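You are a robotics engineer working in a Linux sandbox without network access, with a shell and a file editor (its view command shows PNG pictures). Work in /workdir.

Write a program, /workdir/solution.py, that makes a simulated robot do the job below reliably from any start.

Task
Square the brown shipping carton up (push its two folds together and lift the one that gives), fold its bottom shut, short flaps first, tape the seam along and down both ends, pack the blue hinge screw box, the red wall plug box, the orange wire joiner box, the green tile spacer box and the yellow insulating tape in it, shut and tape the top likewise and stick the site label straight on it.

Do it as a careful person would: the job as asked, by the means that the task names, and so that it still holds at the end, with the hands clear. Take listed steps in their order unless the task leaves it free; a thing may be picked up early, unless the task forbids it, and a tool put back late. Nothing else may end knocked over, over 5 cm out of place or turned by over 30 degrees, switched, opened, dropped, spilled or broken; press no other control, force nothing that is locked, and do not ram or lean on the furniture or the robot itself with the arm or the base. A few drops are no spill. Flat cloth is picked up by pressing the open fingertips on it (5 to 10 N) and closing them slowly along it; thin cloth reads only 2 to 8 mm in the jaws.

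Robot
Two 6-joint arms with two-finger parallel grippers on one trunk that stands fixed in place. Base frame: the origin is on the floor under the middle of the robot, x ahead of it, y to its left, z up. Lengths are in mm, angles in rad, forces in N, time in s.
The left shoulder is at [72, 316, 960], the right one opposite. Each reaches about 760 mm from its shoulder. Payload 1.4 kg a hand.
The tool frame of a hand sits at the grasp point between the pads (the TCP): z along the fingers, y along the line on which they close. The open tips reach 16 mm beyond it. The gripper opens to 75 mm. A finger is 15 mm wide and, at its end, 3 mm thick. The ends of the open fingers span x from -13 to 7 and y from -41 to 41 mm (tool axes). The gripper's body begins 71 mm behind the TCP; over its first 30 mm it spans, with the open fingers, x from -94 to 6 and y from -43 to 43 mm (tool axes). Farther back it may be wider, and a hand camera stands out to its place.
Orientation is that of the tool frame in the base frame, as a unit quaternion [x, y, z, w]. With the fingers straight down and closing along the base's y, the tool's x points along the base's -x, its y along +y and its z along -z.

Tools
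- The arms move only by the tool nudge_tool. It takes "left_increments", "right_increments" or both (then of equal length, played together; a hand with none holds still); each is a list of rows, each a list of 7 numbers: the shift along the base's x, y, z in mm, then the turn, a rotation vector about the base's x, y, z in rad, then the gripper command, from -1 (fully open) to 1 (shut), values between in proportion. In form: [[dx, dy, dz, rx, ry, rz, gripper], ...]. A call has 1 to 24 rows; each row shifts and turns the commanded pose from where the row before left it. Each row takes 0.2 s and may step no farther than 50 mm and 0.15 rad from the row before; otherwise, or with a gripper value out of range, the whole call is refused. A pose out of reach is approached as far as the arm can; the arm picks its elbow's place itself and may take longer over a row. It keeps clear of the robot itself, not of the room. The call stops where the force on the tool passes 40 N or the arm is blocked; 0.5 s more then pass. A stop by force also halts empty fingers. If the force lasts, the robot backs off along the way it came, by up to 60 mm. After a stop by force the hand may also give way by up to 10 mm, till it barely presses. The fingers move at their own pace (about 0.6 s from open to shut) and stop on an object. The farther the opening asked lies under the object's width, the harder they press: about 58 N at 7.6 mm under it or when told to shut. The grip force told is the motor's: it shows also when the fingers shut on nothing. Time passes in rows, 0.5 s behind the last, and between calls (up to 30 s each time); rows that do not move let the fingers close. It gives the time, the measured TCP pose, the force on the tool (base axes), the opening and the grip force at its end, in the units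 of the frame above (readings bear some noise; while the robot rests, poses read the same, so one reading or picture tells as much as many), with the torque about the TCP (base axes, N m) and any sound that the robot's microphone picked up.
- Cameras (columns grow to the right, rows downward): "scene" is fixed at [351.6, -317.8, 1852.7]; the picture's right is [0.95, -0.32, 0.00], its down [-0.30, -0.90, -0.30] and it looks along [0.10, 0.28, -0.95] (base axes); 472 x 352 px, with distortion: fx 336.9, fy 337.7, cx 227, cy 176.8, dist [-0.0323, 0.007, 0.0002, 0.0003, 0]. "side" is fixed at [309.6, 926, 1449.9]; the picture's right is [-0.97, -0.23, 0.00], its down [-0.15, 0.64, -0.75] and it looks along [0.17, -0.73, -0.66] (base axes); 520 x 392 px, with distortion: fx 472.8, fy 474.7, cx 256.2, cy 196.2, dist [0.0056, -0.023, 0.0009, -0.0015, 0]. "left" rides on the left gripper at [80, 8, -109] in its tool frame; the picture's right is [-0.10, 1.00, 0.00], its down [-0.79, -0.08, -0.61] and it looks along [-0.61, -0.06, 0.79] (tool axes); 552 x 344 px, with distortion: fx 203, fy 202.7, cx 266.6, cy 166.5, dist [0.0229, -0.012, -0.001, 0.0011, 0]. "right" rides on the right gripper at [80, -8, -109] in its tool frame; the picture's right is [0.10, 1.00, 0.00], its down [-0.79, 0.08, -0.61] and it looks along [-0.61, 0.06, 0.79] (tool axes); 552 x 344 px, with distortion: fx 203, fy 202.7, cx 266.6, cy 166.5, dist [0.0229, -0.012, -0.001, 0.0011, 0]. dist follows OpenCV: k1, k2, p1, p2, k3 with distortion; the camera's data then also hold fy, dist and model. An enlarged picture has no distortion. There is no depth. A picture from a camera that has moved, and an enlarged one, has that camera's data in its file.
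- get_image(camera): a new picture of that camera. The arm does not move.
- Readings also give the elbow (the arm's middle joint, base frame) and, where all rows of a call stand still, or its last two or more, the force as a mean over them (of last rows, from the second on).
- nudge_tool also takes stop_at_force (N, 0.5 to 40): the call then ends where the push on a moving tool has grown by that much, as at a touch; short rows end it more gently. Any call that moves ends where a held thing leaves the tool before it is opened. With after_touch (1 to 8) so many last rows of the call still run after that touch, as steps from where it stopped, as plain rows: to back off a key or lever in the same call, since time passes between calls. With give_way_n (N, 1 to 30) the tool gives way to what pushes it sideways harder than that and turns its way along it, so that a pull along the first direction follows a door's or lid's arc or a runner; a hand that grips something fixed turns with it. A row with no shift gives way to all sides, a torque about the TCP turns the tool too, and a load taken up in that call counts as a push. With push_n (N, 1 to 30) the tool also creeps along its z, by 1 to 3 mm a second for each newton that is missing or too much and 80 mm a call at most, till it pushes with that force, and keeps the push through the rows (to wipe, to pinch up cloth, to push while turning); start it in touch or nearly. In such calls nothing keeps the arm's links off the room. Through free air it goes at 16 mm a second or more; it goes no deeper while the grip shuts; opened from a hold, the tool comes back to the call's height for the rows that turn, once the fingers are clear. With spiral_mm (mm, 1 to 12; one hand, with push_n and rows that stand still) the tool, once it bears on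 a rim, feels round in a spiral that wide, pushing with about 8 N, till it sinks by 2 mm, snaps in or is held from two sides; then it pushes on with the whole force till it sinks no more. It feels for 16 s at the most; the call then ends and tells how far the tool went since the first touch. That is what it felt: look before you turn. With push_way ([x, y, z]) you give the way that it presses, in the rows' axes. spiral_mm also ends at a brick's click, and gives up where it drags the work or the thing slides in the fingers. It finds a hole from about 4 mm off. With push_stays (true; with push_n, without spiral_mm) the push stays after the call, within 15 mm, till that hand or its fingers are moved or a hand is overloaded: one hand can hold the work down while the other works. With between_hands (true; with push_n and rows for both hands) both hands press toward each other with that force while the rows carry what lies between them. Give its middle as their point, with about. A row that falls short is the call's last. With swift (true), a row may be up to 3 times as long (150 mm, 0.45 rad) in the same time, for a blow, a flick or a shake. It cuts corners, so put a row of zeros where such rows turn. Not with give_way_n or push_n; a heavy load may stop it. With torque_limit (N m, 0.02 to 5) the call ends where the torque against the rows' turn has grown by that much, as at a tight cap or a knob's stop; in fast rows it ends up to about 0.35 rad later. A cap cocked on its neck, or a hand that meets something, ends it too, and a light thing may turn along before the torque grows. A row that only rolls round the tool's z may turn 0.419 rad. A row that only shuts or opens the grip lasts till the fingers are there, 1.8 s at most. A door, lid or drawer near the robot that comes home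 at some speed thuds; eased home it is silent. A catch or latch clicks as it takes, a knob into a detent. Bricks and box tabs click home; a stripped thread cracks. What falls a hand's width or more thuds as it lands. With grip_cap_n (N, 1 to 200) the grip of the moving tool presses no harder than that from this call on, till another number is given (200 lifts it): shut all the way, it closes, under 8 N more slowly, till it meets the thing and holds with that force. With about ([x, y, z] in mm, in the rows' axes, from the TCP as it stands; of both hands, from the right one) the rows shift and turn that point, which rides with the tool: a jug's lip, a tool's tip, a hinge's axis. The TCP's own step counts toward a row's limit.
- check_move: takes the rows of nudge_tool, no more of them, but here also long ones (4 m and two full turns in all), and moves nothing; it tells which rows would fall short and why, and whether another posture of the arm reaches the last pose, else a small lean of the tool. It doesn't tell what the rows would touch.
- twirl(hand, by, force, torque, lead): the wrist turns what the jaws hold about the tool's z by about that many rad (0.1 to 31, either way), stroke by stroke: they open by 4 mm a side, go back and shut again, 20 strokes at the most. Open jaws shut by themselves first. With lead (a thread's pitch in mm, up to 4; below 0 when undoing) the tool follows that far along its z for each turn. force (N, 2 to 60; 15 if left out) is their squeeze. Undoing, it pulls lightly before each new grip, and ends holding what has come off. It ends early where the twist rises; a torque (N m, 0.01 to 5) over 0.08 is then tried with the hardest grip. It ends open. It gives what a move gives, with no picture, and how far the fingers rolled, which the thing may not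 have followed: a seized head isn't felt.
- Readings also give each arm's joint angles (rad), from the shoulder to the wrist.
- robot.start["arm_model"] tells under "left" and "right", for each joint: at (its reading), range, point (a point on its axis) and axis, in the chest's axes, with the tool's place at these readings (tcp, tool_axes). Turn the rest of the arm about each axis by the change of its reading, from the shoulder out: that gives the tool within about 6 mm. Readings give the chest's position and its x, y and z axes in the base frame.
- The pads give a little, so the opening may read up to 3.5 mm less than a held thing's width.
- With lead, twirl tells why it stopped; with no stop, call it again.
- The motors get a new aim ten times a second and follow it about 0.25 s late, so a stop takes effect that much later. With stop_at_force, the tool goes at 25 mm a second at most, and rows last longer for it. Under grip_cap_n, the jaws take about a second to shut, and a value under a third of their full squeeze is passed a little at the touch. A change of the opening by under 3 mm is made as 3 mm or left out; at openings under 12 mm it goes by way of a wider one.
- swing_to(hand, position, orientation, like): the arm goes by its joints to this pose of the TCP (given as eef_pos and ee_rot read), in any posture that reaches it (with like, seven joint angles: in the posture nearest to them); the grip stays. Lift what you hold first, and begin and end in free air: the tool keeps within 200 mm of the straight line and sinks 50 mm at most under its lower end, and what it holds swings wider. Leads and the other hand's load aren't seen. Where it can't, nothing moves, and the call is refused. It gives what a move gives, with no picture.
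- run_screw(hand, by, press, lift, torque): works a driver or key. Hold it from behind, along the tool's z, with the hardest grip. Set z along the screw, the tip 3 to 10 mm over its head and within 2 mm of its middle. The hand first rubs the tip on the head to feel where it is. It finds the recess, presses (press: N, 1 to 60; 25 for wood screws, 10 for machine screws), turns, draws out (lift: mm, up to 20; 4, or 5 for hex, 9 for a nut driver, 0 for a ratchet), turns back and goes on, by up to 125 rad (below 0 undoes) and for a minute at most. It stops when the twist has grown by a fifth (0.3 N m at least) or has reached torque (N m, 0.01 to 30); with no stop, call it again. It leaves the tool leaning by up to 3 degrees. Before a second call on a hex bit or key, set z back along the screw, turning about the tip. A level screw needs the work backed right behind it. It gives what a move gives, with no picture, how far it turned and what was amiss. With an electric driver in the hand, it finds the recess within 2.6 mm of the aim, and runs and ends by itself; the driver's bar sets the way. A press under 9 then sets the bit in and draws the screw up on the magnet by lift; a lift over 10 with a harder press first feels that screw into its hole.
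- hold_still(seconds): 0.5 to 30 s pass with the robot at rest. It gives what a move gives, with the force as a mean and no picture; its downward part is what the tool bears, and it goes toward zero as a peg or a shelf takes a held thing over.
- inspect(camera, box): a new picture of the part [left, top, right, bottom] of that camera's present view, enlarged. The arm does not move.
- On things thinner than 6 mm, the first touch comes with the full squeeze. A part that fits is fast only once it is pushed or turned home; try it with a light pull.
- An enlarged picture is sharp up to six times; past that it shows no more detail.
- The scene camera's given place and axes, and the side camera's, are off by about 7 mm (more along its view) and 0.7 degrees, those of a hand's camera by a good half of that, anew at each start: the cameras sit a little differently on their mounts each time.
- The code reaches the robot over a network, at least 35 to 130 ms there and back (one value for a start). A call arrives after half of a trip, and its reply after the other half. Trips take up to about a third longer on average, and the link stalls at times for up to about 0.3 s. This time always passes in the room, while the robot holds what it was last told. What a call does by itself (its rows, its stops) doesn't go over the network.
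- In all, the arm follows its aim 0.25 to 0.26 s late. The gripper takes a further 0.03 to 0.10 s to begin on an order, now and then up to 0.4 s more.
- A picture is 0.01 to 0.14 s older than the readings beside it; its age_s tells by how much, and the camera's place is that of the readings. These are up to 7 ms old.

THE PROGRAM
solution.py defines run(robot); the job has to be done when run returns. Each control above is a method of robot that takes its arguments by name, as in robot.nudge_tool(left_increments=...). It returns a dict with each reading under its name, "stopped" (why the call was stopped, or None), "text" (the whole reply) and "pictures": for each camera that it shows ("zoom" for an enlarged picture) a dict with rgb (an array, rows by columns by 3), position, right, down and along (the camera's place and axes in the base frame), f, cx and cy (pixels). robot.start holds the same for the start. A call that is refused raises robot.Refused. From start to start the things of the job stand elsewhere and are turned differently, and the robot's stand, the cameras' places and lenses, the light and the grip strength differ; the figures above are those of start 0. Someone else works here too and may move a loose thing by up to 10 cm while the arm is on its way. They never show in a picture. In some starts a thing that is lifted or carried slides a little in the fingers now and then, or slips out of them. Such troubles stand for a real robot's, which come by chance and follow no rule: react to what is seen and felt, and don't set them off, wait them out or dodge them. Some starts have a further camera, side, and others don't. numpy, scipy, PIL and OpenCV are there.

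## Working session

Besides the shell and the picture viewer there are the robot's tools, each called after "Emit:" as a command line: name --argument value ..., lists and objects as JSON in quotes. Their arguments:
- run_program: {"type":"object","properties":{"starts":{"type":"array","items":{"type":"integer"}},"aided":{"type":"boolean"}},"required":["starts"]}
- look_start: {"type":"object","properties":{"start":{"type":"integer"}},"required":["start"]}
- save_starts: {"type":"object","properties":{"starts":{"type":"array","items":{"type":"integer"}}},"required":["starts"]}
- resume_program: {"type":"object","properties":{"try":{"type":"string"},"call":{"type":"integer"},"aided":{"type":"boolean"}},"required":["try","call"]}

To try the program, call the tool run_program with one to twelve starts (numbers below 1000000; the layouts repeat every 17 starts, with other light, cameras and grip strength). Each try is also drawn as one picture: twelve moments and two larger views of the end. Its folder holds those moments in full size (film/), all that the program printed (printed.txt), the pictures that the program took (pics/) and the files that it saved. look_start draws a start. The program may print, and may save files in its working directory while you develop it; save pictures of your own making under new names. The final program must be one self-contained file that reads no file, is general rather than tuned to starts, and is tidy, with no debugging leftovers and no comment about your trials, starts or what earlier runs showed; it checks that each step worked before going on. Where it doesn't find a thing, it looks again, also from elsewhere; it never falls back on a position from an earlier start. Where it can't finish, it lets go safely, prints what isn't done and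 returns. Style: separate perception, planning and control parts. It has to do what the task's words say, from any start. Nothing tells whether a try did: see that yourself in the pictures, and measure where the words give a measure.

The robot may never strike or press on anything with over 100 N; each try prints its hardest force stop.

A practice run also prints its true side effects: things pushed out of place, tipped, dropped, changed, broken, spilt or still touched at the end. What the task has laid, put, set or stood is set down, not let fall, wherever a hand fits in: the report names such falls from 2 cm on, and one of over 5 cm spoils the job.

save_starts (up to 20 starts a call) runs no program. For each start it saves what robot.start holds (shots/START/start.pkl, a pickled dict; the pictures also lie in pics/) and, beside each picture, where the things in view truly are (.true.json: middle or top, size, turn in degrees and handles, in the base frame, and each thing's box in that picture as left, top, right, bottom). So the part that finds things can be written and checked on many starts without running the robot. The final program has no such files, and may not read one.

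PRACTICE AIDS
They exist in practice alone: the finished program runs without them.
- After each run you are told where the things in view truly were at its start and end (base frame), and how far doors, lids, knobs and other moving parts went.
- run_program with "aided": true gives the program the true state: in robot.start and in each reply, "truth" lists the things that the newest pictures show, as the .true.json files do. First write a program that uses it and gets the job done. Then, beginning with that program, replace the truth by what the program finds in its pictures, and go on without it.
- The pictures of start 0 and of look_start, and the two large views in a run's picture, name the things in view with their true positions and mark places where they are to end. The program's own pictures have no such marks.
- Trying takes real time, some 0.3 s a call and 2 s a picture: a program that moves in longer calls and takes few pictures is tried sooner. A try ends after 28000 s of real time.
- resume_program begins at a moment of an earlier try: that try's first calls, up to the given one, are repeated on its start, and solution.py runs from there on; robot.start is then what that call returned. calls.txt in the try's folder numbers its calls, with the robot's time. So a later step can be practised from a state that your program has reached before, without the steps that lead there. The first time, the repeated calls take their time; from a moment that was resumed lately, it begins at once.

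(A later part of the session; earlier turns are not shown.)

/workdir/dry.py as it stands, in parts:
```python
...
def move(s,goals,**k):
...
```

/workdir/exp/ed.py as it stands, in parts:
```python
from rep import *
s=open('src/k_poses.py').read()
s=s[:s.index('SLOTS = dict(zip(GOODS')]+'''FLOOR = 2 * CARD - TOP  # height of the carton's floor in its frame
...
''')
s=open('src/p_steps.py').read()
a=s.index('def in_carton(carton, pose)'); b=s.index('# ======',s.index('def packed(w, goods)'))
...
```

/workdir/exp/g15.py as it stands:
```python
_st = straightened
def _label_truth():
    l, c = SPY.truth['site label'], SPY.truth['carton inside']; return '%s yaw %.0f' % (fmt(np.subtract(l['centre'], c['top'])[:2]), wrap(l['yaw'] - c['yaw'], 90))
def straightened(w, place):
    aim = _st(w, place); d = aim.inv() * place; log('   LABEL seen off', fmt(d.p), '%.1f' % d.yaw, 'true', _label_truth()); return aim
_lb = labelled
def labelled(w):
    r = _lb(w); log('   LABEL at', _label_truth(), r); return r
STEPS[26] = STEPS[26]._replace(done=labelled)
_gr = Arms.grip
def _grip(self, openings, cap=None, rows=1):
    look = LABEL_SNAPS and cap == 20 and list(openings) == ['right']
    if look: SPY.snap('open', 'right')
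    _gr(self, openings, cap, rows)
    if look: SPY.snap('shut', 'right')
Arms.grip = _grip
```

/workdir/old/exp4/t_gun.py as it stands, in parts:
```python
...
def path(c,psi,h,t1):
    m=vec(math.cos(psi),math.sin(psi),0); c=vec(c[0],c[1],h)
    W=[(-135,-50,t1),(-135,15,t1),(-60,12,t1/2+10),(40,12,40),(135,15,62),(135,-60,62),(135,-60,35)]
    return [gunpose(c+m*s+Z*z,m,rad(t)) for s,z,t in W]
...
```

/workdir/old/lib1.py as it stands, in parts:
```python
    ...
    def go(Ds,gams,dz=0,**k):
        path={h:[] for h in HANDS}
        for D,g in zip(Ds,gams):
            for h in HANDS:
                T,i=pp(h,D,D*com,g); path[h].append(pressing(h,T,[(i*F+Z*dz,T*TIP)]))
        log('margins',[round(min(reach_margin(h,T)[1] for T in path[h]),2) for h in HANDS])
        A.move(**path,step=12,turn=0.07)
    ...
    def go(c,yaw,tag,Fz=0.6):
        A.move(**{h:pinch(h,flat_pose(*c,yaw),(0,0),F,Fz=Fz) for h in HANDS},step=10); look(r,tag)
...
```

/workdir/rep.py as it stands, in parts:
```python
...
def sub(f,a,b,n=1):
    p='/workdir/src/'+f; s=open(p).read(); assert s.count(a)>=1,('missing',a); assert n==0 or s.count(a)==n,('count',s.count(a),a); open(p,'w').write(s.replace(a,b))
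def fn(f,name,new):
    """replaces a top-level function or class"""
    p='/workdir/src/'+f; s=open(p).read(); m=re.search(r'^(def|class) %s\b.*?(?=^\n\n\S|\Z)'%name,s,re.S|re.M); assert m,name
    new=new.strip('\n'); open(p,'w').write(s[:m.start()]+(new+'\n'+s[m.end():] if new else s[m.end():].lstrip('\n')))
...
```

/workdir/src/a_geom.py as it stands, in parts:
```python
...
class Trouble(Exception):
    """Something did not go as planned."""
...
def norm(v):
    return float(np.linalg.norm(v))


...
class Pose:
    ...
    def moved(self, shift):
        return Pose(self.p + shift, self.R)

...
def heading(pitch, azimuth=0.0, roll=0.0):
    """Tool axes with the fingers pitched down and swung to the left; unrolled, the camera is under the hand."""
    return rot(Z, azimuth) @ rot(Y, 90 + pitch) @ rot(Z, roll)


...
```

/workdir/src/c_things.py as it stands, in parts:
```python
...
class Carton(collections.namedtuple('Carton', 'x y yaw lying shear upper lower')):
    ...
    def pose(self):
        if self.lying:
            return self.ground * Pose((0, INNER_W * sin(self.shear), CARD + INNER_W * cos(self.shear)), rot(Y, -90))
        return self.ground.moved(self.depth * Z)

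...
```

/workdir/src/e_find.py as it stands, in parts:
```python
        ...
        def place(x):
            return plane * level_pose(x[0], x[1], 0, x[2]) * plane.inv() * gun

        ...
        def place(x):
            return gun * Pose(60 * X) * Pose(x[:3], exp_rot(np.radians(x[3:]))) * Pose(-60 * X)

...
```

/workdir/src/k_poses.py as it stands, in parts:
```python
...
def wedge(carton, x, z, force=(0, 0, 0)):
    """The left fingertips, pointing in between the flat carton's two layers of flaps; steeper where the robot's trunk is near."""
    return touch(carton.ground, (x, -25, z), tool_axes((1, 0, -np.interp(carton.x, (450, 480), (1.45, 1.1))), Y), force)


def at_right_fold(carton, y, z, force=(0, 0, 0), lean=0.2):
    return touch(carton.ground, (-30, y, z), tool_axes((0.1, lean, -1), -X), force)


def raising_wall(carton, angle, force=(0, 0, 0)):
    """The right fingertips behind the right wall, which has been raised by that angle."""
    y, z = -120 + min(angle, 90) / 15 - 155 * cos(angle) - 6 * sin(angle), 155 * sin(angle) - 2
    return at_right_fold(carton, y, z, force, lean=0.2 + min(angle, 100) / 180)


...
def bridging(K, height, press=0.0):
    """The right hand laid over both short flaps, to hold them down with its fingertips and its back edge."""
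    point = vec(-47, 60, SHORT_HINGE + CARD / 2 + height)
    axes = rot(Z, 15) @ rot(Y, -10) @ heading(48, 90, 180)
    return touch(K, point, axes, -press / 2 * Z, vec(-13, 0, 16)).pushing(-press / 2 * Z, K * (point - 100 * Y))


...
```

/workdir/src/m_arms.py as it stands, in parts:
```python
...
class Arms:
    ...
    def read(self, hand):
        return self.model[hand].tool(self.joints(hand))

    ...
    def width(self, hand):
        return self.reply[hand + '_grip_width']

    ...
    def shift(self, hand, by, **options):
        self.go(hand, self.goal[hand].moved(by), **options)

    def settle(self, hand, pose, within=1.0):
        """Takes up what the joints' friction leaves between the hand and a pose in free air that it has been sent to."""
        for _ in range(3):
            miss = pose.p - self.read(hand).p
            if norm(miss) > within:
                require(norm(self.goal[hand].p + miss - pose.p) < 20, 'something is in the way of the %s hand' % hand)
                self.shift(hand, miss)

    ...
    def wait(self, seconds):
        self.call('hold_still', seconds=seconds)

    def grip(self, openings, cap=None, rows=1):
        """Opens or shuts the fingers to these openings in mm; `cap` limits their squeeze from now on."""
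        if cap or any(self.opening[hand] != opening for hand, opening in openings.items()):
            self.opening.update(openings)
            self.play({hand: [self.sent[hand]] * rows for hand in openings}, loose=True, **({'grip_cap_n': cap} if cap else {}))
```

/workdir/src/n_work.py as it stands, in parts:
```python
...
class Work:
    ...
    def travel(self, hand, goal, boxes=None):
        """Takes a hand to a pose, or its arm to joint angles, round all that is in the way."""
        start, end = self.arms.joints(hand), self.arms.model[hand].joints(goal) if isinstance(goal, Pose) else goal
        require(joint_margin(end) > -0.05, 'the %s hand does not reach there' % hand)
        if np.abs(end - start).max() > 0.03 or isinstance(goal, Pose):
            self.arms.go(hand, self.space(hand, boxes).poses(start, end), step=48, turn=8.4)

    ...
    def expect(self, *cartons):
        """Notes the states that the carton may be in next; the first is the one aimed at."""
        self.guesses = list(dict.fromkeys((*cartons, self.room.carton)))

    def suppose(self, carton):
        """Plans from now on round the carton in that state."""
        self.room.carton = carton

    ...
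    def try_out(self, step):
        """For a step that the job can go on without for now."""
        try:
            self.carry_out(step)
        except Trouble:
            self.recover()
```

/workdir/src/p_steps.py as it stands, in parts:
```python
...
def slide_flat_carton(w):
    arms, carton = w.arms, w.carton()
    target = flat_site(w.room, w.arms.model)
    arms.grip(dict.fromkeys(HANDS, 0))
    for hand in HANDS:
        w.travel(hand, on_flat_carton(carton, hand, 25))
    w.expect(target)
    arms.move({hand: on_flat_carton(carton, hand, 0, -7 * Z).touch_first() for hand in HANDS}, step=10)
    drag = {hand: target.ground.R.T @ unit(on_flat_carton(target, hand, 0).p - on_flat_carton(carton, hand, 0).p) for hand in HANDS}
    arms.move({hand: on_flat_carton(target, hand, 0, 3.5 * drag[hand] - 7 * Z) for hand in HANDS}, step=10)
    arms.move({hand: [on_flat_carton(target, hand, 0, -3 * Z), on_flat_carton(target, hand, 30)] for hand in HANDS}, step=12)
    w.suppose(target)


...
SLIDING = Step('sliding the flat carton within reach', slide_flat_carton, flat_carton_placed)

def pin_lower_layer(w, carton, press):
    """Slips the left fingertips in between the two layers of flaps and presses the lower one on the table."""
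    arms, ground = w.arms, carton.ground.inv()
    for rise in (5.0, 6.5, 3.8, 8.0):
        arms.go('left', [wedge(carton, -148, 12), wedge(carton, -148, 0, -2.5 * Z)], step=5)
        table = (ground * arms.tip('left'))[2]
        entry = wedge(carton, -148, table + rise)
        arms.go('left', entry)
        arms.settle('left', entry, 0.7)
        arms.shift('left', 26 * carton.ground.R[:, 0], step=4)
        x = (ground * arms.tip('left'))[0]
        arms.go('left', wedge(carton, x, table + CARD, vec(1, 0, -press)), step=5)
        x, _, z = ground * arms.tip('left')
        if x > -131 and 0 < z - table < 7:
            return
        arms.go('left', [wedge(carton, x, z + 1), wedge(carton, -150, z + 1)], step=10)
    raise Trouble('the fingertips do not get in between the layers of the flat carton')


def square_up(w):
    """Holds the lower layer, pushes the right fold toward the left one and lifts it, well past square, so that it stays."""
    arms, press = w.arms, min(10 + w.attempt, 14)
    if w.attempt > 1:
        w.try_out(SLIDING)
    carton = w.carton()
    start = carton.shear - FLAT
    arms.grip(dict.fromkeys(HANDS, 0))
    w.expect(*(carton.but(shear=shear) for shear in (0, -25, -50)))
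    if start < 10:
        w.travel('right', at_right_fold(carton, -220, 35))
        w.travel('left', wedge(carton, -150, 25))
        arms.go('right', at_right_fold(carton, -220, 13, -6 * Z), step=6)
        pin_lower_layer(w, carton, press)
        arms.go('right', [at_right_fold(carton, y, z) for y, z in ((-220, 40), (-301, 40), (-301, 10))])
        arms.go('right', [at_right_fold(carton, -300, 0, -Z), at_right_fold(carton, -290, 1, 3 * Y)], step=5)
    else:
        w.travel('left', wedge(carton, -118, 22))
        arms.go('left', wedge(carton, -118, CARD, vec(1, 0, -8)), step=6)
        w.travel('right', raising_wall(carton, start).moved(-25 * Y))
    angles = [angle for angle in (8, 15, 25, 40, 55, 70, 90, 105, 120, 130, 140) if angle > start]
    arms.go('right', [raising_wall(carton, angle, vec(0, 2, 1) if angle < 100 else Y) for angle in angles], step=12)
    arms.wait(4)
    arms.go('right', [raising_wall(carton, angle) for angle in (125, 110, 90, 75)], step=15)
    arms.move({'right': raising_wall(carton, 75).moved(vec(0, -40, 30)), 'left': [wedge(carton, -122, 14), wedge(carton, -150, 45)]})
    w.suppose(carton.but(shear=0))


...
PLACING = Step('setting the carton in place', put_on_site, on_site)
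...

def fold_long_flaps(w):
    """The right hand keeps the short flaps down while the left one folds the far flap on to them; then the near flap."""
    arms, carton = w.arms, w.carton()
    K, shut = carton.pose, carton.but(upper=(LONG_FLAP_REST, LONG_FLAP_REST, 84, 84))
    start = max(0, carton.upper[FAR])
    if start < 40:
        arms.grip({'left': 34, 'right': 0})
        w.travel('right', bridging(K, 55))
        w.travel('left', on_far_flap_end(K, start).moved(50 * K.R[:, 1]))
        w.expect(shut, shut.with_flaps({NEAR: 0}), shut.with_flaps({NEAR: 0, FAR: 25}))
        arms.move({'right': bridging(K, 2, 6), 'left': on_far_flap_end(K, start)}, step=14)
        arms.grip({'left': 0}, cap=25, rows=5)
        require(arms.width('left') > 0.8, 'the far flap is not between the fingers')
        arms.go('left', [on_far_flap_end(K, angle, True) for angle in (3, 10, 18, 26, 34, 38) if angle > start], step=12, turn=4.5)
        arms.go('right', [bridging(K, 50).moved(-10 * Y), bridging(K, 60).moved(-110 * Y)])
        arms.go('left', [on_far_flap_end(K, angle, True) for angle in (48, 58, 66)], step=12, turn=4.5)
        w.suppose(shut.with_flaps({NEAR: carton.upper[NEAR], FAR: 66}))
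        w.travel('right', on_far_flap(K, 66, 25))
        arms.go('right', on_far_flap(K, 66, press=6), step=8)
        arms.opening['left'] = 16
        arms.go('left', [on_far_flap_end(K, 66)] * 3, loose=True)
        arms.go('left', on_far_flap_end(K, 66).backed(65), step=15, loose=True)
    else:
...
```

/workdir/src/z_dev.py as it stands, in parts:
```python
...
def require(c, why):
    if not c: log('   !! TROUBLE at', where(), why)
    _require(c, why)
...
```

View /workdir/v/a.png

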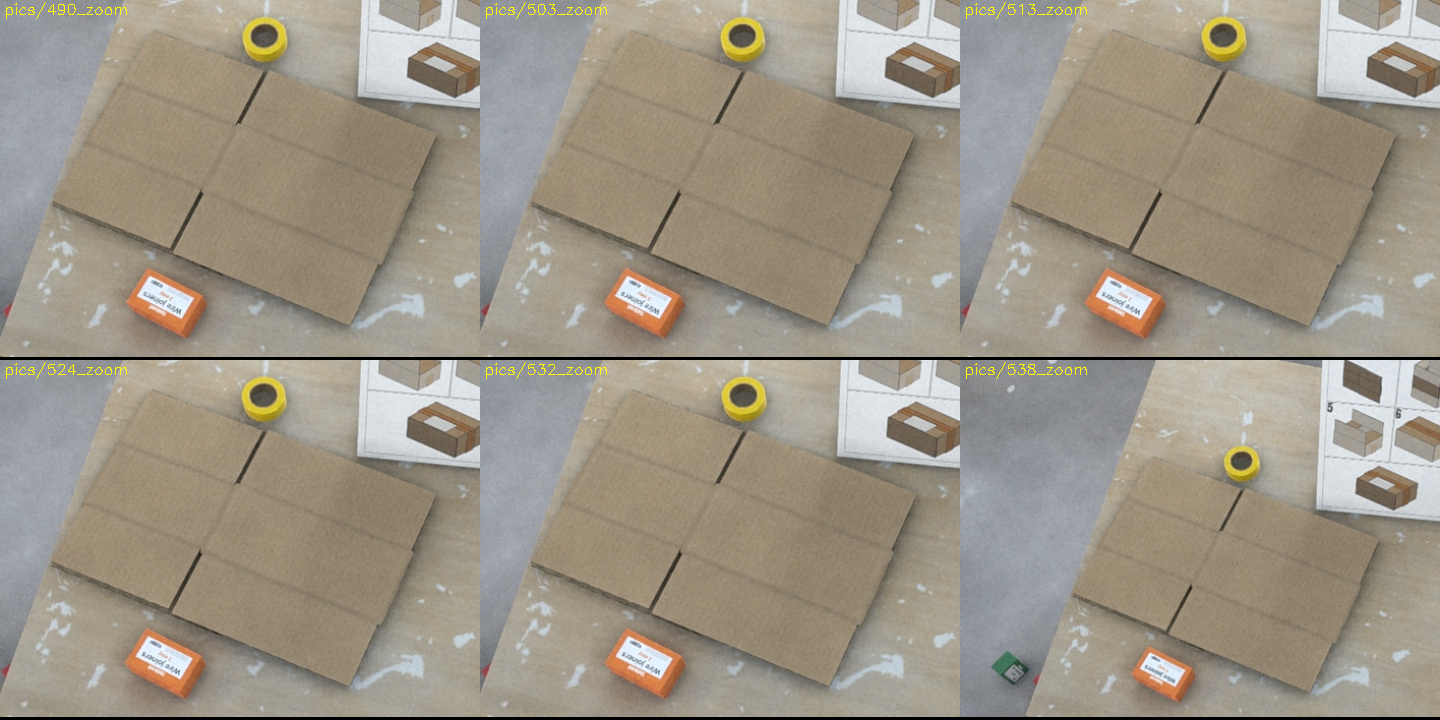

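```bash
cd /workdir; export OMP_NUM_THREADS=1; cat > /tmp/e.py <<'E'
import sys; sys.path.insert(0,'/workdir')
from rep import *
fn('p_steps.py','pin_lower_layer','''def pin_lower_layer(w, carton, press):
    """Slips the left fingertips in between the two layers of flaps and presses the lower one on the table."""
    arms = w.arms
    for rise in (5.0, 6.5, 4.2, 8.0):
        ground = carton.ground.inv()
        arms.go('left', [wedge(carton, -148, 12), wedge(carton, -148, 0, -2.5 * Z)], step=5)
        table = (ground * arms.tip('left'))[2]
        entry = wedge(carton, -148, table + rise)
        arms.go('left', entry)
        arms.settle('left', entry, 0.7)
        arms.shift('left', 26 * carton.ground.R[:, 0], step=4)
        x = (ground * arms.tip('left'))[0]
        arms.go('left', wedge(carton, x, table + CARD, vec(1, 0, -press)), step=5)
        x, _, z = ground * arms.tip('left')
        if x > -131 and 2 < z - table < 6:
            return carton
        arms.go('left', [wedge(carton, x, z + 1), wedge(carton, -150, z + 1)], step=10)
        carton = w.carton(stand_back=False)
    raise Trouble('the fingertips do not get in between the layers of the flat carton')
''')
fn('p_steps.py','square_up','''def raise_wall(w, carton, start):
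    """Raises the right wall well past square, so that it stays; halfway up it sees whether the carton opens and stays in place."""
    def arc(*angles):
        return [raising_wall(carton, angle, vec(0, 2, 1) if angle < 100 else Y) for angle in angles if angle > start]

    if start < 25:
        w.arms.go('right', arc(8, 15, 25, 40), step=12)
        w.expect(carton.but(shear=FLAT + 38))
        seen = w.carton(stand_back=False)
        if seen.shear < FLAT + 20 or norm(np.subtract(seen[:2], carton[:2])) > 35:
            w.arms.go('right', [raising_wall(carton, angle).moved(-10 * Y) for angle in (25, 15)], step=12)
            raise Trouble('the carton does not open')
    w.expect(*(carton.but(shear=shear) for shear in (0, -25, -50, FLAT)))
    w.arms.go('right', arc(55, 70, 90, 105, 120, 130, 140), step=12)
    w.arms.wait(4)
    w.arms.go('right', [raising_wall(carton, angle) for angle in (125, 110, 90, 75)], step=15)


def square_up(w):
    """Holds the lower layer, pushes the right fold toward the left one and lifts it."""
    arms = w.arms
    if w.attempt > 1:
        w.try_out(SLIDING)
    carton = w.carton()
    start = carton.shear - FLAT
    arms.grip(dict.fromkeys(HANDS, 0))
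    if start < 10:
        w.travel('right', at_right_fold(carton, -220, 35))
        w.travel('left', wedge(carton, -150, 25))
        arms.go('right', at_right_fold(carton, -220, 13, -6 * Z), step=6)
        carton = pin_lower_layer(w, carton, min(10 + w.attempt, 14))
        arms.go('right', [at_right_fold(carton, y, z) for y, z in ((-220, 40), (-301, 40), (-301, 10))])
        arms.go('right', [at_right_fold(carton, -300, 0, -Z), at_right_fold(carton, -290, 1, 3 * Y)], step=5)
    else:
        w.travel('left', wedge(carton, -118, 22))
        arms.go('left', wedge(carton, -118, CARD, vec(1, 0, -8)), step=6)
        w.travel('right', raising_wall(carton, start).moved(-25 * Y))
    raise_wall(w, carton, start)
    arms.move({'right': raising_wall(carton, 75).moved(vec(0, -40, 30)), 'left': [wedge(carton, -122, 14), wedge(carton, -150, 45)]})
    w.suppose(carton.but(shear=0))
''')
sub('k_poses.py','''    point = vec(-47, 60, SHORT_HINGE + CARD / 2 + height)
    axes = rot(Z, 15) @ rot(Y, -10) @ heading(48, 90, 180)''','''    point = vec(-42, 60, SHORT_HINGE + CARD / 2 + height)
    axes = rot(Z, 15) @ rot(Y, -5) @ heading(48, 90, 180)''')
sub('p_steps.py','''    arms, carton = w.arms, w.carton()
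    K, shut = carton.pose,''','''    if w.attempt:
        w.try_out(PLACING)
    arms, carton = w.arms, w.carton()
    K, shut = carton.pose,''')
sub('p_steps.py','''        arms.grip({'left': 0}, cap=25, rows=5)
        require(arms.width('left') > 0.8, 'the far flap''','''        hold_short_flaps_down(arms, K)
        arms.grip({'left': 0}, cap=25, rows=5)
        require(arms.width('left') > 0.8, 'the far flap''')
sub('p_steps.py','''def fold_long_flaps(w):''','''def hold_short_flaps_down(arms, K):
    """Where the right hand has come to rest on the near flap's edge, it comes down again farther in."""
    for inward in (5, 10, None):
        if arms.read('right').p[2] < arms.goal['right'].p[2] + 12:
            return
        require(inward, 'the short flaps do not go down')
        arms.go('right', [pose.moved(inward * K.R[:, 0]) for pose in (bridging(K, 50), bridging(K, 2, 6))], step=14)


def fold_long_flaps(w):''')
sub('p_steps.py','''[bridging(K, 50).moved(-10 * Y), bridging(K, 60).moved(-110 * Y)]''','''[bridging(K, 50).moved(-10 * Y), bridging(K, 60).moved(vec(-6, -110, 0))]''')
E
python3 /tmp/e.py; cat cfg.sh; ./mk.sh && python3 lint.py; grep -n -A32 "^def fit_carton" src/f_edges.py | cut -c1-170; grep -n -B2 -A16 "def carton" src/z_dev.py exp/g13.py exp/g15.py | cut -c1-170 | head -50
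```

```text
#!/bin/bash
# cfg.sh 'python lines' [extra files]: build the dev program with these settings
cd /workdir; echo -e "$1" > exp/cfg.py; shift; for f in "$@"; do cat $f >> exp/cfg.py; done; ./mk.sh dev exp/cfg.py
unused top: ['run']
dups []
unused attrs []
lines 2743 longest 144 over 140: 10 over 130: 68
[(504, '"""Pictures taken from one place, laid flat on a level: columns run along x and '), (1508, '"""The frame in which to tape a half of the seam that the gun has run over so ma'), (1521, '"""The skew that leaves the right arm the most reach and room, also by the robot'), (2386, '"""The left hand presses the flaps shut while the gun runs along the seam to the'), (2405, '"""The left hand anchors the carton, a full one more lightly, while the gun runs'), (2441, '"""Takes the gun, runs it over each half of the seam that lacks tape, and puts i'), (2730, "print('While letting go: %s.' % trouble)"), (2733, 'def run(robot):'), (2739, "print('Gave up at %s: %s.' % (step.name, trouble))"), (2740, "print('Not done: %s.' % '; '.join(dict.fromkeys(step.name for step in STEPS[inde")]
93:def fit_carton(views, guess, hidden=None, spread=24):
94-    """The carton near a guess, and how well it fits: 1 or more is a clear fit. `spread` is in mm and degrees."""
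95-    flat, rigid = guess.shear == FLAT, guess.lying or guess.upper == FOLDED
96-    start = (guess.x, guess.y, guess.yaw) + (() if flat else (guess.shear,) if rigid else (guess.shear, *guess.upper))
97-    slant = 0.5 if FOLDED in (guess.upper, guess.lower) else 2 + abs(guess.shear) / 8 if guess.lying else spread / 2
98-    spreads = (spread, spread, spread / 4, slant) + tuple(spread / 2 if abs(angle) > 5 else 2 for angle in guess.upper)
99-
100-    def carton(x):
101-        return guess.but(x=x[0], y=x[1], yaw=x[2], shear=FLAT if flat else x[3], upper=tuple(x[4:]) or guess.upper)
102-
103-    x, score = fit_edges(views, lambda x: carton(x).boxes() + carton(x).tape(), start, spreads[:len(start)], hidden)
104-    found = carton(x).but(upper=FOLDED) if min(carton(x).upper[:2]) > 70 else carton(x)
105-    odd = min(found.upper[:2]) < 70 < max(found.upper[:2]) - 10  # no long flap stays down by itself
106-    return found, score / (0.68 if flat else 0.73 if rigid else 0.8) - 0.15 * odd
107-
108-
109-def search_carton(views, guesses, hidden, reach):
110-    """The carton in one of the guessed states, but turned, and shifted by up to about `reach`."""
111-    best = None, 0.0
112-    for i in range(1, (reach // 24) ** 2 + 1):
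113-        far, turn = 26 * math.sqrt(i), 25 * (i % 3 - 1) * (i > 7)
114-        starts = [guess.but(x=guess.x + far * cos(137.5 * i), y=guess.y + far * sin(137.5 * i), yaw=guess.yaw + turn) for guess in guesses]
115-        best = max([best] + [fit_carton(views, start, hidden) for start in starts], key=lambda fit: fit[1])
116-        if best[1] > 1.05:
117-            break
118-    return best[0]
119-
120-
121-def guess_flat_carton(chart):
122-    """The flat carton, roughly, from the two dark slots between its flaps."""
123-    grey = np.log(chart.rgb.mean(-1, dtype=np.float32) + 10)
124-    card = cv2.blur(chart.coloured(8, 30, 45).astype(np.float32), (21, 21)) > 0.6
125-    dark = cv2.blur(np.minimum(cv2.morphologyEx(grey, cv2.MORPH_BLACKHAT, disc(6 / chart.step)), 0.5) * card, (3, 3))
src/z_dev.py-39-        T = self.truth
src/z_dev.py-40-        return bool(self.w and self.w.room.carton and self.w.room.carton.lower == FOLDED)
src/z_dev.py:41:    def carton(self, top=None): return true_carton(self.truth, self.top() if top is None else top)
src/z_dev.py-42-    def __getattr__(self, name):
src/z_dev.py-43-        f = getattr(self._r, name)
src/z_dev.py-44-        def call(**kw):
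src/z_dev.py-45-            r = f(**kw); self.n += 1; self._take(r); at = where()
src/z_dev.py-46-            if name == 'check_move':
src/z_dev.py-47-                if 'fall short' in r['text']: log('#%d %s w0.0 CHECK %s' % (self.n, at, r['text'][:150].replace('\n', ' ')))
src/z_dev.py-48-                return r
src/z_dev.py-49-            self.hist.append((self.n, name, at, kw, {k: v for k, v in r.items() if k != 'pictures'}))
src/z_dev.py-50-            if name in ('nudge_tool', 'hold_still'):
src/z_dev.py-51-                self.moved_at = self.n; A = self.w.arms; s = ''
src/z_dev.py-52-                extra = [l for l in r['text'].split('\n') if not l.startswith(('left_', 'right_', 'chest', 'time_s')) and 'joints allow' not in l and 'sto
src/z_dev.py-53-                for h in HANDS:
src/z_dev.py-54-                    if h + '_increments' in kw:
src/z_dev.py-55-                        P = A.model[h].tool(np.delete(np.array(r[h + '_joint angles'], float), 2))
src/z_dev.py-56-                        s += ' %s%s e%s F%s w%.1f' % (h[0].upper(), fmt(P * TIP), fmt(P * TIP - A.goal[h] * TIP), fmt(r[h + '_wrist_force']), r[h + '_grip
src/z_dev.py-57-                c = self.carton(); t = self.truth.get('carton')
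```

```bash
cd /workdir; export OMP_NUM_THREADS=1; cat > /tmp/e.py <<'E'
import sys; sys.path.insert(0,'/workdir')
from rep import *
fn('p_steps.py','raise_wall','''def opening_up(w, carton):
    """Whether the carton, whose right wall the hand has raised by 40 degrees, has opened and stayed in its place."""
    w.expect(carton.but(shear=FLAT + 38))
    seen = w.carton(stand_back=False)
    w.expect(*(seen.but(shear=shear) for shear in (0, -25, -50, FLAT)))
    return seen.shear > FLAT + 20 and norm(np.subtract(seen[:2], carton[:2])) < 35


def raise_wall(w, carton, start):
    """Raises the right wall well past square, so that it stays."""
    def arc(*angles):
        return [raising_wall(carton, angle, vec(0, 2, 1) if angle < 100 else Y) for angle in angles if angle > start]

    w.expect(*(carton.but(shear=shear) for shear in (0, -25, -50)))
    if start < 25:
        w.arms.go('right', arc(8, 15, 25, 40), step=12)
        if not opening_up(w, carton):
            w.arms.go('right', [raising_wall(carton, angle).moved(-10 * Y) for angle in (25, 15)], step=12)
            raise Trouble('the carton does not open')
    w.arms.go('right', arc(55, 70, 90, 105, 120, 130, 140), step=12)
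    w.arms.wait(4)
    w.arms.go('right', [raising_wall(carton, angle) for angle in (125, 110, 90, 75)], step=15)
''')
E
python3 /tmp/e.py; ./mk.sh && python3 lint.py | head -3; (./dry.py 0 7 14 -m 0 2>&1 | tail -5 | cut -c1-200); ./cfg.sh "INJECT=lambda w: False\nLABEL_SNAPS=False\nLAST_STEP=9" exp/g13.py exp/g15.py; cat ovw.sh
```

```text
unused top: ['run']
dups []
unused attrs []
24 fold_long_flaps:12 rc all -10
24 fold_long_flaps:37 lc all -13
24 fold_long_flaps:38 lc all -13
27 carry_gun:15 rt all -4
calls/robot s/cpu 0:317/782/41 7:322/793/40 14:309/781/39
#!/bin/bash
# ovw.sh RUN : repeated steps and troubles per start
for d in /workdir/runs/$1_*; do echo "$(basename $d): rep $(grep '^== [0-9]' $d/log.txt | awk '{c[$2]++} END{for(k in c) if(c[k]>1) printf "%s×%d ",k,c[k]}') extra $(grep '^== \(6\|8\|13\|19\|21\|23\|27\) ' $d/log.txt | awk '{printf "%s ",$2}') $(grep -c thud $d/log.txt) thud"
awk '/^== /{s=$2} /!!|stopped in/{print "    ["s"]",$0}' $d/log.txt | grep -v "step failed" | sed 's/ e(.*) F/ F/; s/ | [SL](.*[0-9])//; s/; the commanded.*//' | cut -c1-140 | uniq -c | head -${2:-8}; done
```

Emit:
run_program --starts '[99,92,102,103,104,105,106,107,108,109,110,111]' --aided true

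```text
start 99: the program ran to its end; ended at 344 s after 240 calls; force stops 0; side effects: none; picture: runs/103_start99/film.png
truly, at the start (base frame, mm): brown shipping carton middle [393.0, -15.0, 742.0], turned -82.0 degrees; blue hinge screw box middle [431.0, 293.0, 759.0], turned 123.0 degrees; brown shipping carton inside top [349.0, -21.0, 828.0], turned -82.0 degrees; red wall plug box middle [434.0, 170.0, 760.0], turned -9.0 degrees; orange wire joiner box middle [330.0, 293.0, 758.0], turned 76.0 degrees; green tile spacer box middle [567.0, 261.0, 757.0], turned -98.0 degrees; yellow insulating tape middle [699.0, 267.0, 749.0], turned 84.0 degrees; site label middle [354.0, -528.0, 815.0], turned -120.0 degrees; label feeder middle [376.0, -541.0, 777.0], turned -120.0 degrees; red tape gun middle [450.0, -359.0, 769.0], turned -2.0 degrees; brown shipping carton right bottom flap middle [332.0, -230.0, 745.0], turned to -0.0 degrees (shut 90.0, open 0.0); brown shipping carton back bottom flap middle [324.0, -196.0, 752.0], turned to 0.0 degrees (shut 90.0, open 0.0); brown shipping carton back wall middle [417.0, -183.0, 752.0], turned to 178.0 degrees (shut 90.0, open 0.0); brown shipping carton back top flap middle [509.0, -170.0, 752.0], turned to 0.0 degrees (shut 90.0, open 0.0)
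truly, at the end (base frame, mm): brown shipping carton middle [356.0, 1.0, 876.0], turned -91.0 degrees; blue hinge screw box middle [429.0, 319.0, 759.0], turned 122.0 degrees; brown shipping carton inside top [443.0, -1.0, 921.0], turned -91.0 degrees; red wall plug box middle [440.0, 240.0, 760.0], turned 3.0 degrees; orange wire joiner box middle [330.0, 293.0, 758.0], turned 76.0 degrees; green tile spacer box middle [567.0, 261.0, 757.0], turned -98.0 degrees; yellow insulating tape middle [699.0, 267.0, 749.0], turned 84.0 degrees; site label middle [354.0, -528.0, 815.0], turned -120.0 degrees; label feeder middle [376.0, -541.0, 777.0], turned -120.0 degrees; red tape gun middle [450.0, -359.0, 769.0], turned -2.0 degrees
truly, parts that move: brown shipping carton right bottom flap turns from 90 (shut) to 0 (open) degrees: -0 at the start, -0 to 122.4 on the way, 88.6 at the end; brown shipping carton back bottom flap turns from 90 (shut) to 0 (open) degrees: 0 at the start, -13.3 to 90.3 on the way, 52.9 at the end; brown shipping carton back wall turns from 90 (shut) to 0 (open) degrees: 178 at the start, 45 to 178 on the way, 91.5 at the end; brown shipping carton back top flap turns from 90 (shut) to 0 (open) degrees: 0 at the start, -1.4 to 1 on the way, -1.3 at the end; brown shipping carton left top flap turns from 90 (shut) to 0 (open) degrees: 0 at the start, 0 to 0 on the way, 0 at the end; brown shipping carton left wall turns from 90 (shut) to 0 (open) degrees: 2 at the start, 2 to 89.7 on the way, 88.5 at the end; brown shipping carton front top flap turns from 90 (shut) to 0 (open) degrees: 0 at the start, 0 to 3.4 on the way, 2.3 at the end; brown shipping carton left bottom flap turns from 90 (shut) to 0 (open) degrees: 0 at the start, -0.8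 to 119.3 on the way, 88.4 at the end
reached the end, cpu 40

start 92: the program ran to its end; ended at 368 s after 249 calls; force stops 0; side effects: none; picture: runs/103_start92/film.png
truly, at the start (base frame, mm): brown shipping carton middle [463.0, 18.0, 742.0], turned -107.0 degrees; blue hinge screw box middle [353.0, 404.0, 759.0], turned 166.0 degrees; brown shipping carton inside top [421.0, 31.0, 828.0], turned -107.0 degrees; red wall plug box middle [424.0, 232.0, 760.0], turned -176.0 degrees; orange wire joiner box middle [457.0, 330.0, 758.0], turned 107.0 degrees; green tile spacer box middle [617.0, 207.0, 757.0], turned -137.0 degrees; yellow insulating tape middle [557.0, 375.0, 749.0], turned -154.0 degrees; site label middle [349.0, -523.0, 815.0], turned -104.0 degrees; brown shipping carton back bottom flap middle [324.0, -117.0, 752.0], turned to 0.0 degrees (shut 90.0, open 0.0); brown shipping carton back wall middle [413.0, -144.0, 752.0], turned to 178.0 degrees (shut 90.0, open 0.0); brown shipping carton front bottom flap middle [373.0, 46.0, 742.0], turned to 0.0 degrees (shut 90.0, open 0.0); brown shipping carton left bottom flap middle [387.0, 78.0, 749.0], turned to 0.0 degrees (shut 90.0, open 0.0); brown shipping carton back top flap middle [503.0, -172.0, 752.0], turned to 0.0 degrees (shut 90.0, open 0.0); brown shipping carton left wall middle [473.0, 52.0, 749.0], turned to 2.0 degrees (shut 90.0, open 0.0); brown shipping carton front top flap middle [553.0, -9.0, 742.0], turned to 0.0 degrees (shut 90.0, open 0.0); brown shipping carton left top flap middle [559.0, 25.0, 749.0], turned to 0.0 degrees (shut 90.0, open 0.0)
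truly, at the end (base frame, mm): brown shipping carton middle [353.0, -20.0, 876.0], turned -90.0 degrees; blue hinge screw box middle [353.0, 404.0, 759.0], turned 166.0 degrees; brown shipping carton inside top [439.0, -20.0, 921.0], turned -90.0 degrees; red wall plug box middle [424.0, 232.0, 760.0], turned -176.0 degrees; orange wire joiner box middle [457.0, 330.0, 758.0], turned 107.0 degrees; green tile spacer box middle [618.0, 215.0, 757.0], turned -138.0 degrees; yellow insulating tape middle [557.0, 375.0, 749.0], turned -154.0 degrees; site label middle [349.0, -523.0, 815.0], turned -104.0 degrees; label feeder middle [374.0, -529.0, 777.0], turned -104.0 degrees; red tape gun middle [496.0, -359.0, 769.0], turned -5.0 degrees; brown shipping carton right wall middle [440.0, -145.0, 876.0], turned to 88.0 degrees (shut 90.0, open 0.0)
truly, parts that move: brown shipping carton back bottom flap turns from 90 (shut) to 0 (open) degrees: 0 at the start, -14 to 90.3 on the way, 53 at the end; brown shipping carton back wall turns from 90 (shut) to 0 (open) degrees: 178 at the start, 45 to 178 on the way, 92 at the end; brown shipping carton front bottom flap turns from 90 (shut) to 0 (open) degrees: 0 at the start, -0.1 to 90.3 on the way, 48.1 at the end; brown shipping carton left bottom flap turns from 90 (shut) to 0 (open) degrees: 0 at the start, 0 to 122.1 on the way, 88.7 at the end; brown shipping carton back top flap turns from 90 (shut) to 0 (open) degrees: 0 at the start, -2.1 to 1.1 on the way, -2 at the end; brown shipping carton left wall turns from 90 (shut) to 0 (open) degrees: 2 at the start, 2 to 89.5 on the way, 88 at the end; brown shipping carton front top flap turns from 90 (shut) to 0 (open) degrees: 0 at the start, 0 to 2.4 on the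 way, 2.2 at the end; brown shipping carton left top flap turns from 90 (shut) to 0 (open) degrees: 0 at the start, 0 to 1.3 on the way, 1.3 at the end
reached the end, cpu 40

start 102: the program ran to its end; ended at 362 s after 268 calls; force stops 0; side effects: none; picture: runs/103_start102/film.png
truly, at the start (base frame, mm): blue hinge screw box middle [398.0, 312.0, 759.0], turned 68.0 degrees; brown shipping carton inside top [475.0, 100.0, 828.0], turned -90.0 degrees; red wall plug box middle [418.0, 500.0, 760.0], turned -6.0 degrees; orange wire joiner box middle [703.0, 355.0, 758.0], turned -160.0 degrees; green tile spacer box middle [525.0, 311.0, 757.0], turned -90.0 degrees; yellow insulating tape middle [632.0, 482.0, 749.0], turned -110.0 degrees; site label middle [440.0, -415.0, 815.0], turned -90.0 degrees; brown shipping carton back bottom flap middle [426.0, -70.0, 752.0], turned to 0.0 degrees (shut 90.0, open 0.0); brown shipping carton right bottom flap middle [430.0, -105.0, 745.0], turned to -0.0 degrees (shut 90.0, open 0.0); brown shipping carton front bottom flap middle [426.0, 100.0, 742.0], turned to 0.0 degrees (shut 90.0, open 0.0); brown shipping carton left bottom flap middle [430.0, 135.0, 749.0], turned to 0.0 degrees (shut 90.0, open 0.0); brown shipping carton back wall middle [520.0, -70.0, 752.0], turned to 178.0 degrees (shut 90.0, open 0.0); brown shipping carton left wall middle [520.0, 135.0, 749.0], turned to 2.0 degrees (shut 90.0, open 0.0); brown shipping carton back top flap middle [614.0, -70.0, 752.0], turned to 0.0 degrees (shut 90.0, open 0.0); brown shipping carton front top flap middle [614.0, 100.0, 742.0], turned to 0.0 degrees (shut 90.0, open 0.0); brown shipping carton left top flap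 middle [610.0, 135.0, 749.0], turned to 0.0 degrees (shut 90.0, open 0.0)
truly, at the end (base frame, mm): brown shipping carton middle [346.0, -28.0, 876.0], turned -89.0 degrees; blue hinge screw box middle [398.0, 313.0, 759.0], turned 68.0 degrees; brown shipping carton inside top [433.0, -26.0, 921.0], turned -89.0 degrees; red wall plug box middle [418.0, 500.0, 760.0], turned -6.0 degrees; orange wire joiner box middle [703.0, 355.0, 758.0], turned -160.0 degrees; green tile spacer box middle [525.0, 311.0, 757.0], turned -90.0 degrees; yellow insulating tape middle [632.0, 482.0, 749.0], turned -110.0 degrees; site label middle [440.0, -415.0, 815.0], turned -90.0 degrees; label feeder middle [466.0, -415.0, 777.0], turned -90.0 degrees; brown shipping carton right wall middle [435.0, -150.0, 876.0], turned to 88.8 degrees (shut 90.0, open 0.0)
truly, parts that move: brown shipping carton back bottom flap turns from 90 (shut) to 0 (open) degrees: 0 at the start, -12.7 to 90.3 on the way, 52.7 at the end; brown shipping carton right bottom flap turns from 90 (shut) to 0 (open) degrees: -0 at the start, -0 to 119.6 on the way, 88.4 at the end; brown shipping carton front bottom flap turns from 90 (shut) to 0 (open) degrees: 0 at the start, -0.1 to 90.3 on the way, 47.9 at the end; brown shipping carton left bottom flap turns from 90 (shut) to 0 (open) degrees: 0 at the start, -0.1 to 114.4 on the way, 88.2 at the end; brown shipping carton back wall turns from 90 (shut) to 0 (open) degrees: 178 at the start, 45 to 178 on the way, 91.2 at the end; brown shipping carton left wall turns from 90 (shut) to 0 (open) degrees: 2 at the start, 2 to 90 on the way, 88.8 at the end; brown shipping carton back top flap turns from 90 (shut) to 0 (open) degrees: 0 at the start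, -1.5 to 1.4 on the way, -0.6 at the end; brown shipping carton front top flap turns from 90 (shut) to 0 (open) degrees: 0 at the start, 0 to 2.5 on the way, 2 at the end
reached the end, cpu 40

start 103: the program ran to its end; ended at 322 s after 217 calls; force stops 0; side effects: none; picture: runs/103_start103/film.png
truly, at the start (base frame, mm): brown shipping carton middle [470.0, 50.0, 742.0], turned -90.0 degrees; blue hinge screw box middle [350.0, 421.0, 759.0], turned -91.0 degrees; brown shipping carton inside top [425.0, 50.0, 828.0], turned -90.0 degrees; red wall plug box middle [390.0, 245.0, 760.0], turned -2.0 degrees; orange wire joiner box middle [492.0, 441.0, 758.0], turned -33.0 degrees; green tile spacer box middle [606.0, 247.0, 757.0], turned 48.0 degrees; yellow insulating tape middle [635.0, 362.0, 749.0], turned -11.0 degrees; site label middle [390.0, -465.0, 815.0], turned -90.0 degrees; brown shipping carton back bottom flap middle [376.0, -120.0, 752.0], turned to 0.0 degrees (shut 90.0, open 0.0); brown shipping carton left bottom flap middle [380.0, 85.0, 749.0], turned to 0.0 degrees (shut 90.0, open 0.0); brown shipping carton front bottom flap middle [376.0, 50.0, 742.0], turned to 0.0 degrees (shut 90.0, open 0.0); brown shipping carton back wall middle [470.0, -120.0, 752.0], turned to 178.0 degrees (shut 90.0, open 0.0); brown shipping carton left wall middle [470.0, 85.0, 749.0], turned to 2.0 degrees (shut 90.0, open 0.0); brown shipping carton left top flap middle [560.0, 85.0, 749.0], turned to 0.0 degrees (shut 90.0, open 0.0); brown shipping carton back top flap middle [564.0, -120.0, 752.0], turned to 0.0 degrees (shut 90.0, open 0.0); brown shipping carton front top flap middle [564.0, 50.0, 742.0],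 turned to 0.0 degrees (shut 90.0, open 0.0)
truly, at the end (base frame, mm): brown shipping carton middle [355.0, -18.0, 876.0], turned -91.0 degrees; blue hinge screw box middle [350.0, 421.0, 759.0], turned -91.0 degrees; brown shipping carton inside top [442.0, -19.0, 921.0], turned -91.0 degrees; red wall plug box middle [390.0, 247.0, 760.0], turned -1.0 degrees; orange wire joiner box middle [492.0, 441.0, 758.0], turned -33.0 degrees; green tile spacer box middle [606.0, 255.0, 757.0], turned 47.0 degrees; yellow insulating tape middle [635.0, 362.0, 749.0], turned -11.0 degrees; site label middle [390.0, -465.0, 815.0], turned -90.0 degrees; label feeder middle [416.0, -465.0, 777.0], turned -90.0 degrees; red tape gun middle [494.0, -341.0, 769.0], turned 2.0 degrees; brown shipping carton right wall middle [440.0, -143.0, 876.0], turned to 88.1 degrees (shut 90.0, open 0.0); brown shipping carton right bottom flap middle [442.0, -100.0, 924.0], turned to 88.8 degrees (shut 90.0, open 0.0)
truly, parts that move: brown shipping carton back bottom flap turns from 90 (shut) to 0 (open) degrees: 0 at the start, -12.9 to 90.3 on the way, 53 at the end; brown shipping carton left bottom flap turns from 90 (shut) to 0 (open) degrees: 0 at the start, 0 to 122.7 on the way, 88.7 at the end; brown shipping carton front bottom flap turns from 90 (shut) to 0 (open) degrees: 0 at the start, -0.1 to 90.3 on the way, 48.4 at the end; brown shipping carton back wall turns from 90 (shut) to 0 (open) degrees: 178 at the start, 45 to 178 on the way, 91.9 at the end; brown shipping carton left wall turns from 90 (shut) to 0 (open) degrees: 2 at the start, 2 to 89.3 on the way, 88.1 at the end; brown shipping carton left top flap turns from 90 (shut) to 0 (open) degrees: 0 at the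 start, 0 to 1.3 on the way, 1.3 at the end; brown shipping carton back top flap turns from 90 (shut) to 0 (open) degrees: 0 at the start, -1.1 to 0.5 on the way, -1.1 at the end; brown shipping carton front top flap turns from 90 (shut) to 0 (open) degrees: 0 at the start, 0 to 2.6 on the way, 1.6 at the end
reached the end, cpu 39

start 104: the program ran to its end; ended at 345 s after 236 calls; force stops 0; side effects: none; picture: runs/103_start104/film.png
truly, at the start (base frame, mm): brown shipping carton middle [465.0, 7.0, 742.0], turned -100.0 degrees; blue hinge screw box middle [430.0, 344.0, 759.0], turned 139.0 degrees; brown shipping carton inside top [421.0, 15.0, 828.0], turned -100.0 degrees; red wall plug box middle [298.0, 207.0, 760.0], turned 111.0 degrees; orange wire joiner box middle [410.0, 226.0, 758.0], turned 11.0 degrees; green tile spacer box middle [541.0, 203.0, 757.0], turned -175.0 degrees; yellow insulating tape middle [597.0, 291.0, 749.0], turned 1.0 degrees; site label middle [363.0, -529.0, 815.0], turned -84.0 degrees; brown shipping carton back bottom flap middle [343.0, -143.0, 752.0], turned to 0.0 degrees (shut 90.0, open 0.0); brown shipping carton right bottom flap middle [340.0, -179.0, 745.0], turned to -0.0 degrees (shut 90.0, open 0.0); brown shipping carton back wall middle [435.0, -160.0, 752.0], turned to 178.0 degrees (shut 90.0, open 0.0); brown shipping carton front bottom flap middle [373.0, 24.0, 742.0], turned to 0.0 degrees (shut 90.0, open 0.0); brown shipping carton left bottom flap middle [383.0, 58.0, 749.0], turned to 0.0 degrees (shut 90.0, open 0.0); brown shipping carton left wall middle [471.0, 42.0, 749.0], turned to 2.0 degrees (shut 90.0, open 0.0); brown shipping carton back top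 flap middle [527.0, -176.0, 752.0], turned to 0.0 degrees (shut 90.0, open 0.0); brown shipping carton front top flap middle [557.0, -9.0, 742.0], turned to 0.0 degrees (shut 90.0, open 0.0)
truly, at the end (base frame, mm): brown shipping carton middle [356.0, -7.0, 876.0], turned -91.0 degrees; blue hinge screw box middle [430.0, 344.0, 759.0], turned 139.0 degrees; brown shipping carton inside top [442.0, -8.0, 921.0], turned -91.0 degrees; red wall plug box middle [288.0, 226.0, 760.0], turned 120.0 degrees; orange wire joiner box middle [410.0, 226.0, 758.0], turned 10.0 degrees; green tile spacer box middle [542.0, 223.0, 757.0], turned 179.0 degrees; yellow insulating tape middle [597.0, 291.0, 749.0], turned 1.0 degrees; site label middle [363.0, -529.0, 815.0], turned -84.0 degrees; label feeder middle [389.0, -526.0, 777.0], turned -84.0 degrees; red tape gun middle [428.0, -358.0, 769.0], turned -7.0 degrees; brown shipping carton right wall middle [441.0, -133.0, 876.0], turned to 88.0 degrees (shut 90.0, open 0.0)
truly, parts that move: brown shipping carton back bottom flap turns from 90 (shut) to 0 (open) degrees: 0 at the start, -13.8 to 90.3 on the way, 53 at the end; brown shipping carton right bottom flap turns from 90 (shut) to 0 (open) degrees: -0 at the start, -0 to 121.3 on the way, 88.8 at the end; brown shipping carton back wall turns from 90 (shut) to 0 (open) degrees: 178 at the start, 45 to 178 on the way, 92 at the end; brown shipping carton front bottom flap turns from 90 (shut) to 0 (open) degrees: 0 at the start, -0.1 to 90.3 on the way, 48.2 at the end; brown shipping carton left bottom flap turns from 90 (shut) to 0 (open) degrees: 0 at the start, -0.4 to 122.5 on the way, 88.7 at the end; brown shipping carton left wall turns from 90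 (shut) to 0 (open) degrees: 2 at the start, 2 to 89.4 on the way, 88 at the end; brown shipping carton back top flap turns from 90 (shut) to 0 (open) degrees: 0 at the start, -1.4 to 0.5 on the way, -1 at the end; brown shipping carton front top flap turns from 90 (shut) to 0 (open) degrees: 0 at the start, 0 to 3.5 on the way, 2.2 at the end
reached the end, cpu 37

start 105: the program ran to its end; ended at 350 s after 236 calls; force stops 0; side effects: none; picture: runs/103_start105/film.png
truly, at the start (base frame, mm): brown shipping carton middle [405.0, -25.0, 742.0], turned -73.0 degrees; blue hinge screw box middle [632.0, 261.0, 759.0], turned 175.0 degrees; brown shipping carton inside top [362.0, -38.0, 828.0], turned -73.0 degrees; red wall plug box middle [317.0, 290.0, 760.0], turned 79.0 degrees; orange wire joiner box middle [416.0, 284.0, 758.0], turned -32.0 degrees; green tile spacer box middle [428.0, 179.0, 757.0], turned 72.0 degrees; yellow insulating tape middle [677.0, 352.0, 749.0], turned 29.0 degrees; site label middle [512.0, -556.0, 815.0], turned -129.0 degrees; brown shipping carton front bottom flap middle [315.0, -53.0, 742.0], turned to 0.0 degrees (shut 90.0, open 0.0); brown shipping carton back bottom flap middle [366.0, -215.0, 752.0], turned to 0.0 degrees (shut 90.0, open 0.0); brown shipping carton left bottom flap middle [309.0, -18.0, 749.0], turned to 0.0 degrees (shut 90.0, open 0.0); brown shipping carton right bottom flap middle [380.0, -247.0, 745.0], turned to -0.0 degrees (shut 90.0, open 0.0); brown shipping carton back wall middle [455.0, -187.0, 752.0], turned to 178.0 degrees (shut 90.0, open 0.0); brown shipping carton left wall middle [395.0, 8.0, 749.0], turned to 2.0 degrees (shut 90.0, open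 0.0); brown shipping carton right wall middle [466.0, -221.0, 745.0], turned to 2.0 degrees (shut 90.0, open 0.0); brown shipping carton front top flap middle [495.0, 3.0, 742.0], turned to 0.0 degrees (shut 90.0, open 0.0)
truly, at the end (base frame, mm): brown shipping carton middle [351.0, -13.0, 876.0], turned -90.0 degrees; blue hinge screw box middle [632.0, 261.0, 759.0], turned 175.0 degrees; brown shipping carton inside top [437.0, -13.0, 921.0], turned -90.0 degrees; red wall plug box middle [317.0, 290.0, 760.0], turned 79.0 degrees; orange wire joiner box middle [416.0, 286.0, 758.0], turned -31.0 degrees; green tile spacer box middle [425.0, 205.0, 757.0], turned 76.0 degrees; yellow insulating tape middle [677.0, 352.0, 749.0], turned 29.0 degrees; site label middle [512.0, -556.0, 815.0], turned -129.0 degrees; label feeder middle [532.0, -573.0, 777.0], turned -129.0 degrees; red tape gun middle [530.0, -385.0, 769.0], turned 10.0 degrees; brown shipping carton right wall middle [436.0, -138.0, 876.0], turned to 88.0 degrees (shut 90.0, open 0.0)
truly, parts that move: brown shipping carton front bottom flap turns from 90 (shut) to 0 (open) degrees: 0 at the start, -0.1 to 90.3 on the way, 48.2 at the end; brown shipping carton back bottom flap turns from 90 (shut) to 0 (open) degrees: 0 at the start, -14.6 to 90.3 on the way, 53 at the end; brown shipping carton left bottom flap turns from 90 (shut) to 0 (open) degrees: 0 at the start, -0.1 to 121.5 on the way, 88.7 at the end; brown shipping carton right bottom flap turns from 90 (shut) to 0 (open) degrees: -0 at the start, -0.1 to 120.1 on the way, 88.8 at the end; brown shipping carton back wall turns from 90 (shut) to 0 (open) degrees: 178 at the start, 45 to 178 on the way, 92 at the end; brown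 shipping carton left wall turns from 90 (shut) to 0 (open) degrees: 2 at the start, 2 to 135 on the way, 88 at the end; brown shipping carton right wall turns from 90 (shut) to 0 (open) degrees: 2 at the start, 2 to 135 on the way, 88 at the end; brown shipping carton front top flap turns from 90 (shut) to 0 (open) degrees: 0 at the start, 0 to 2.2 on the way, 2.2 at the end
reached the end, cpu 41

start 106: the program ran to its end; ended at 375 s after 264 calls; force stops 0; side effects: none; picture: runs/103_start106/film.png
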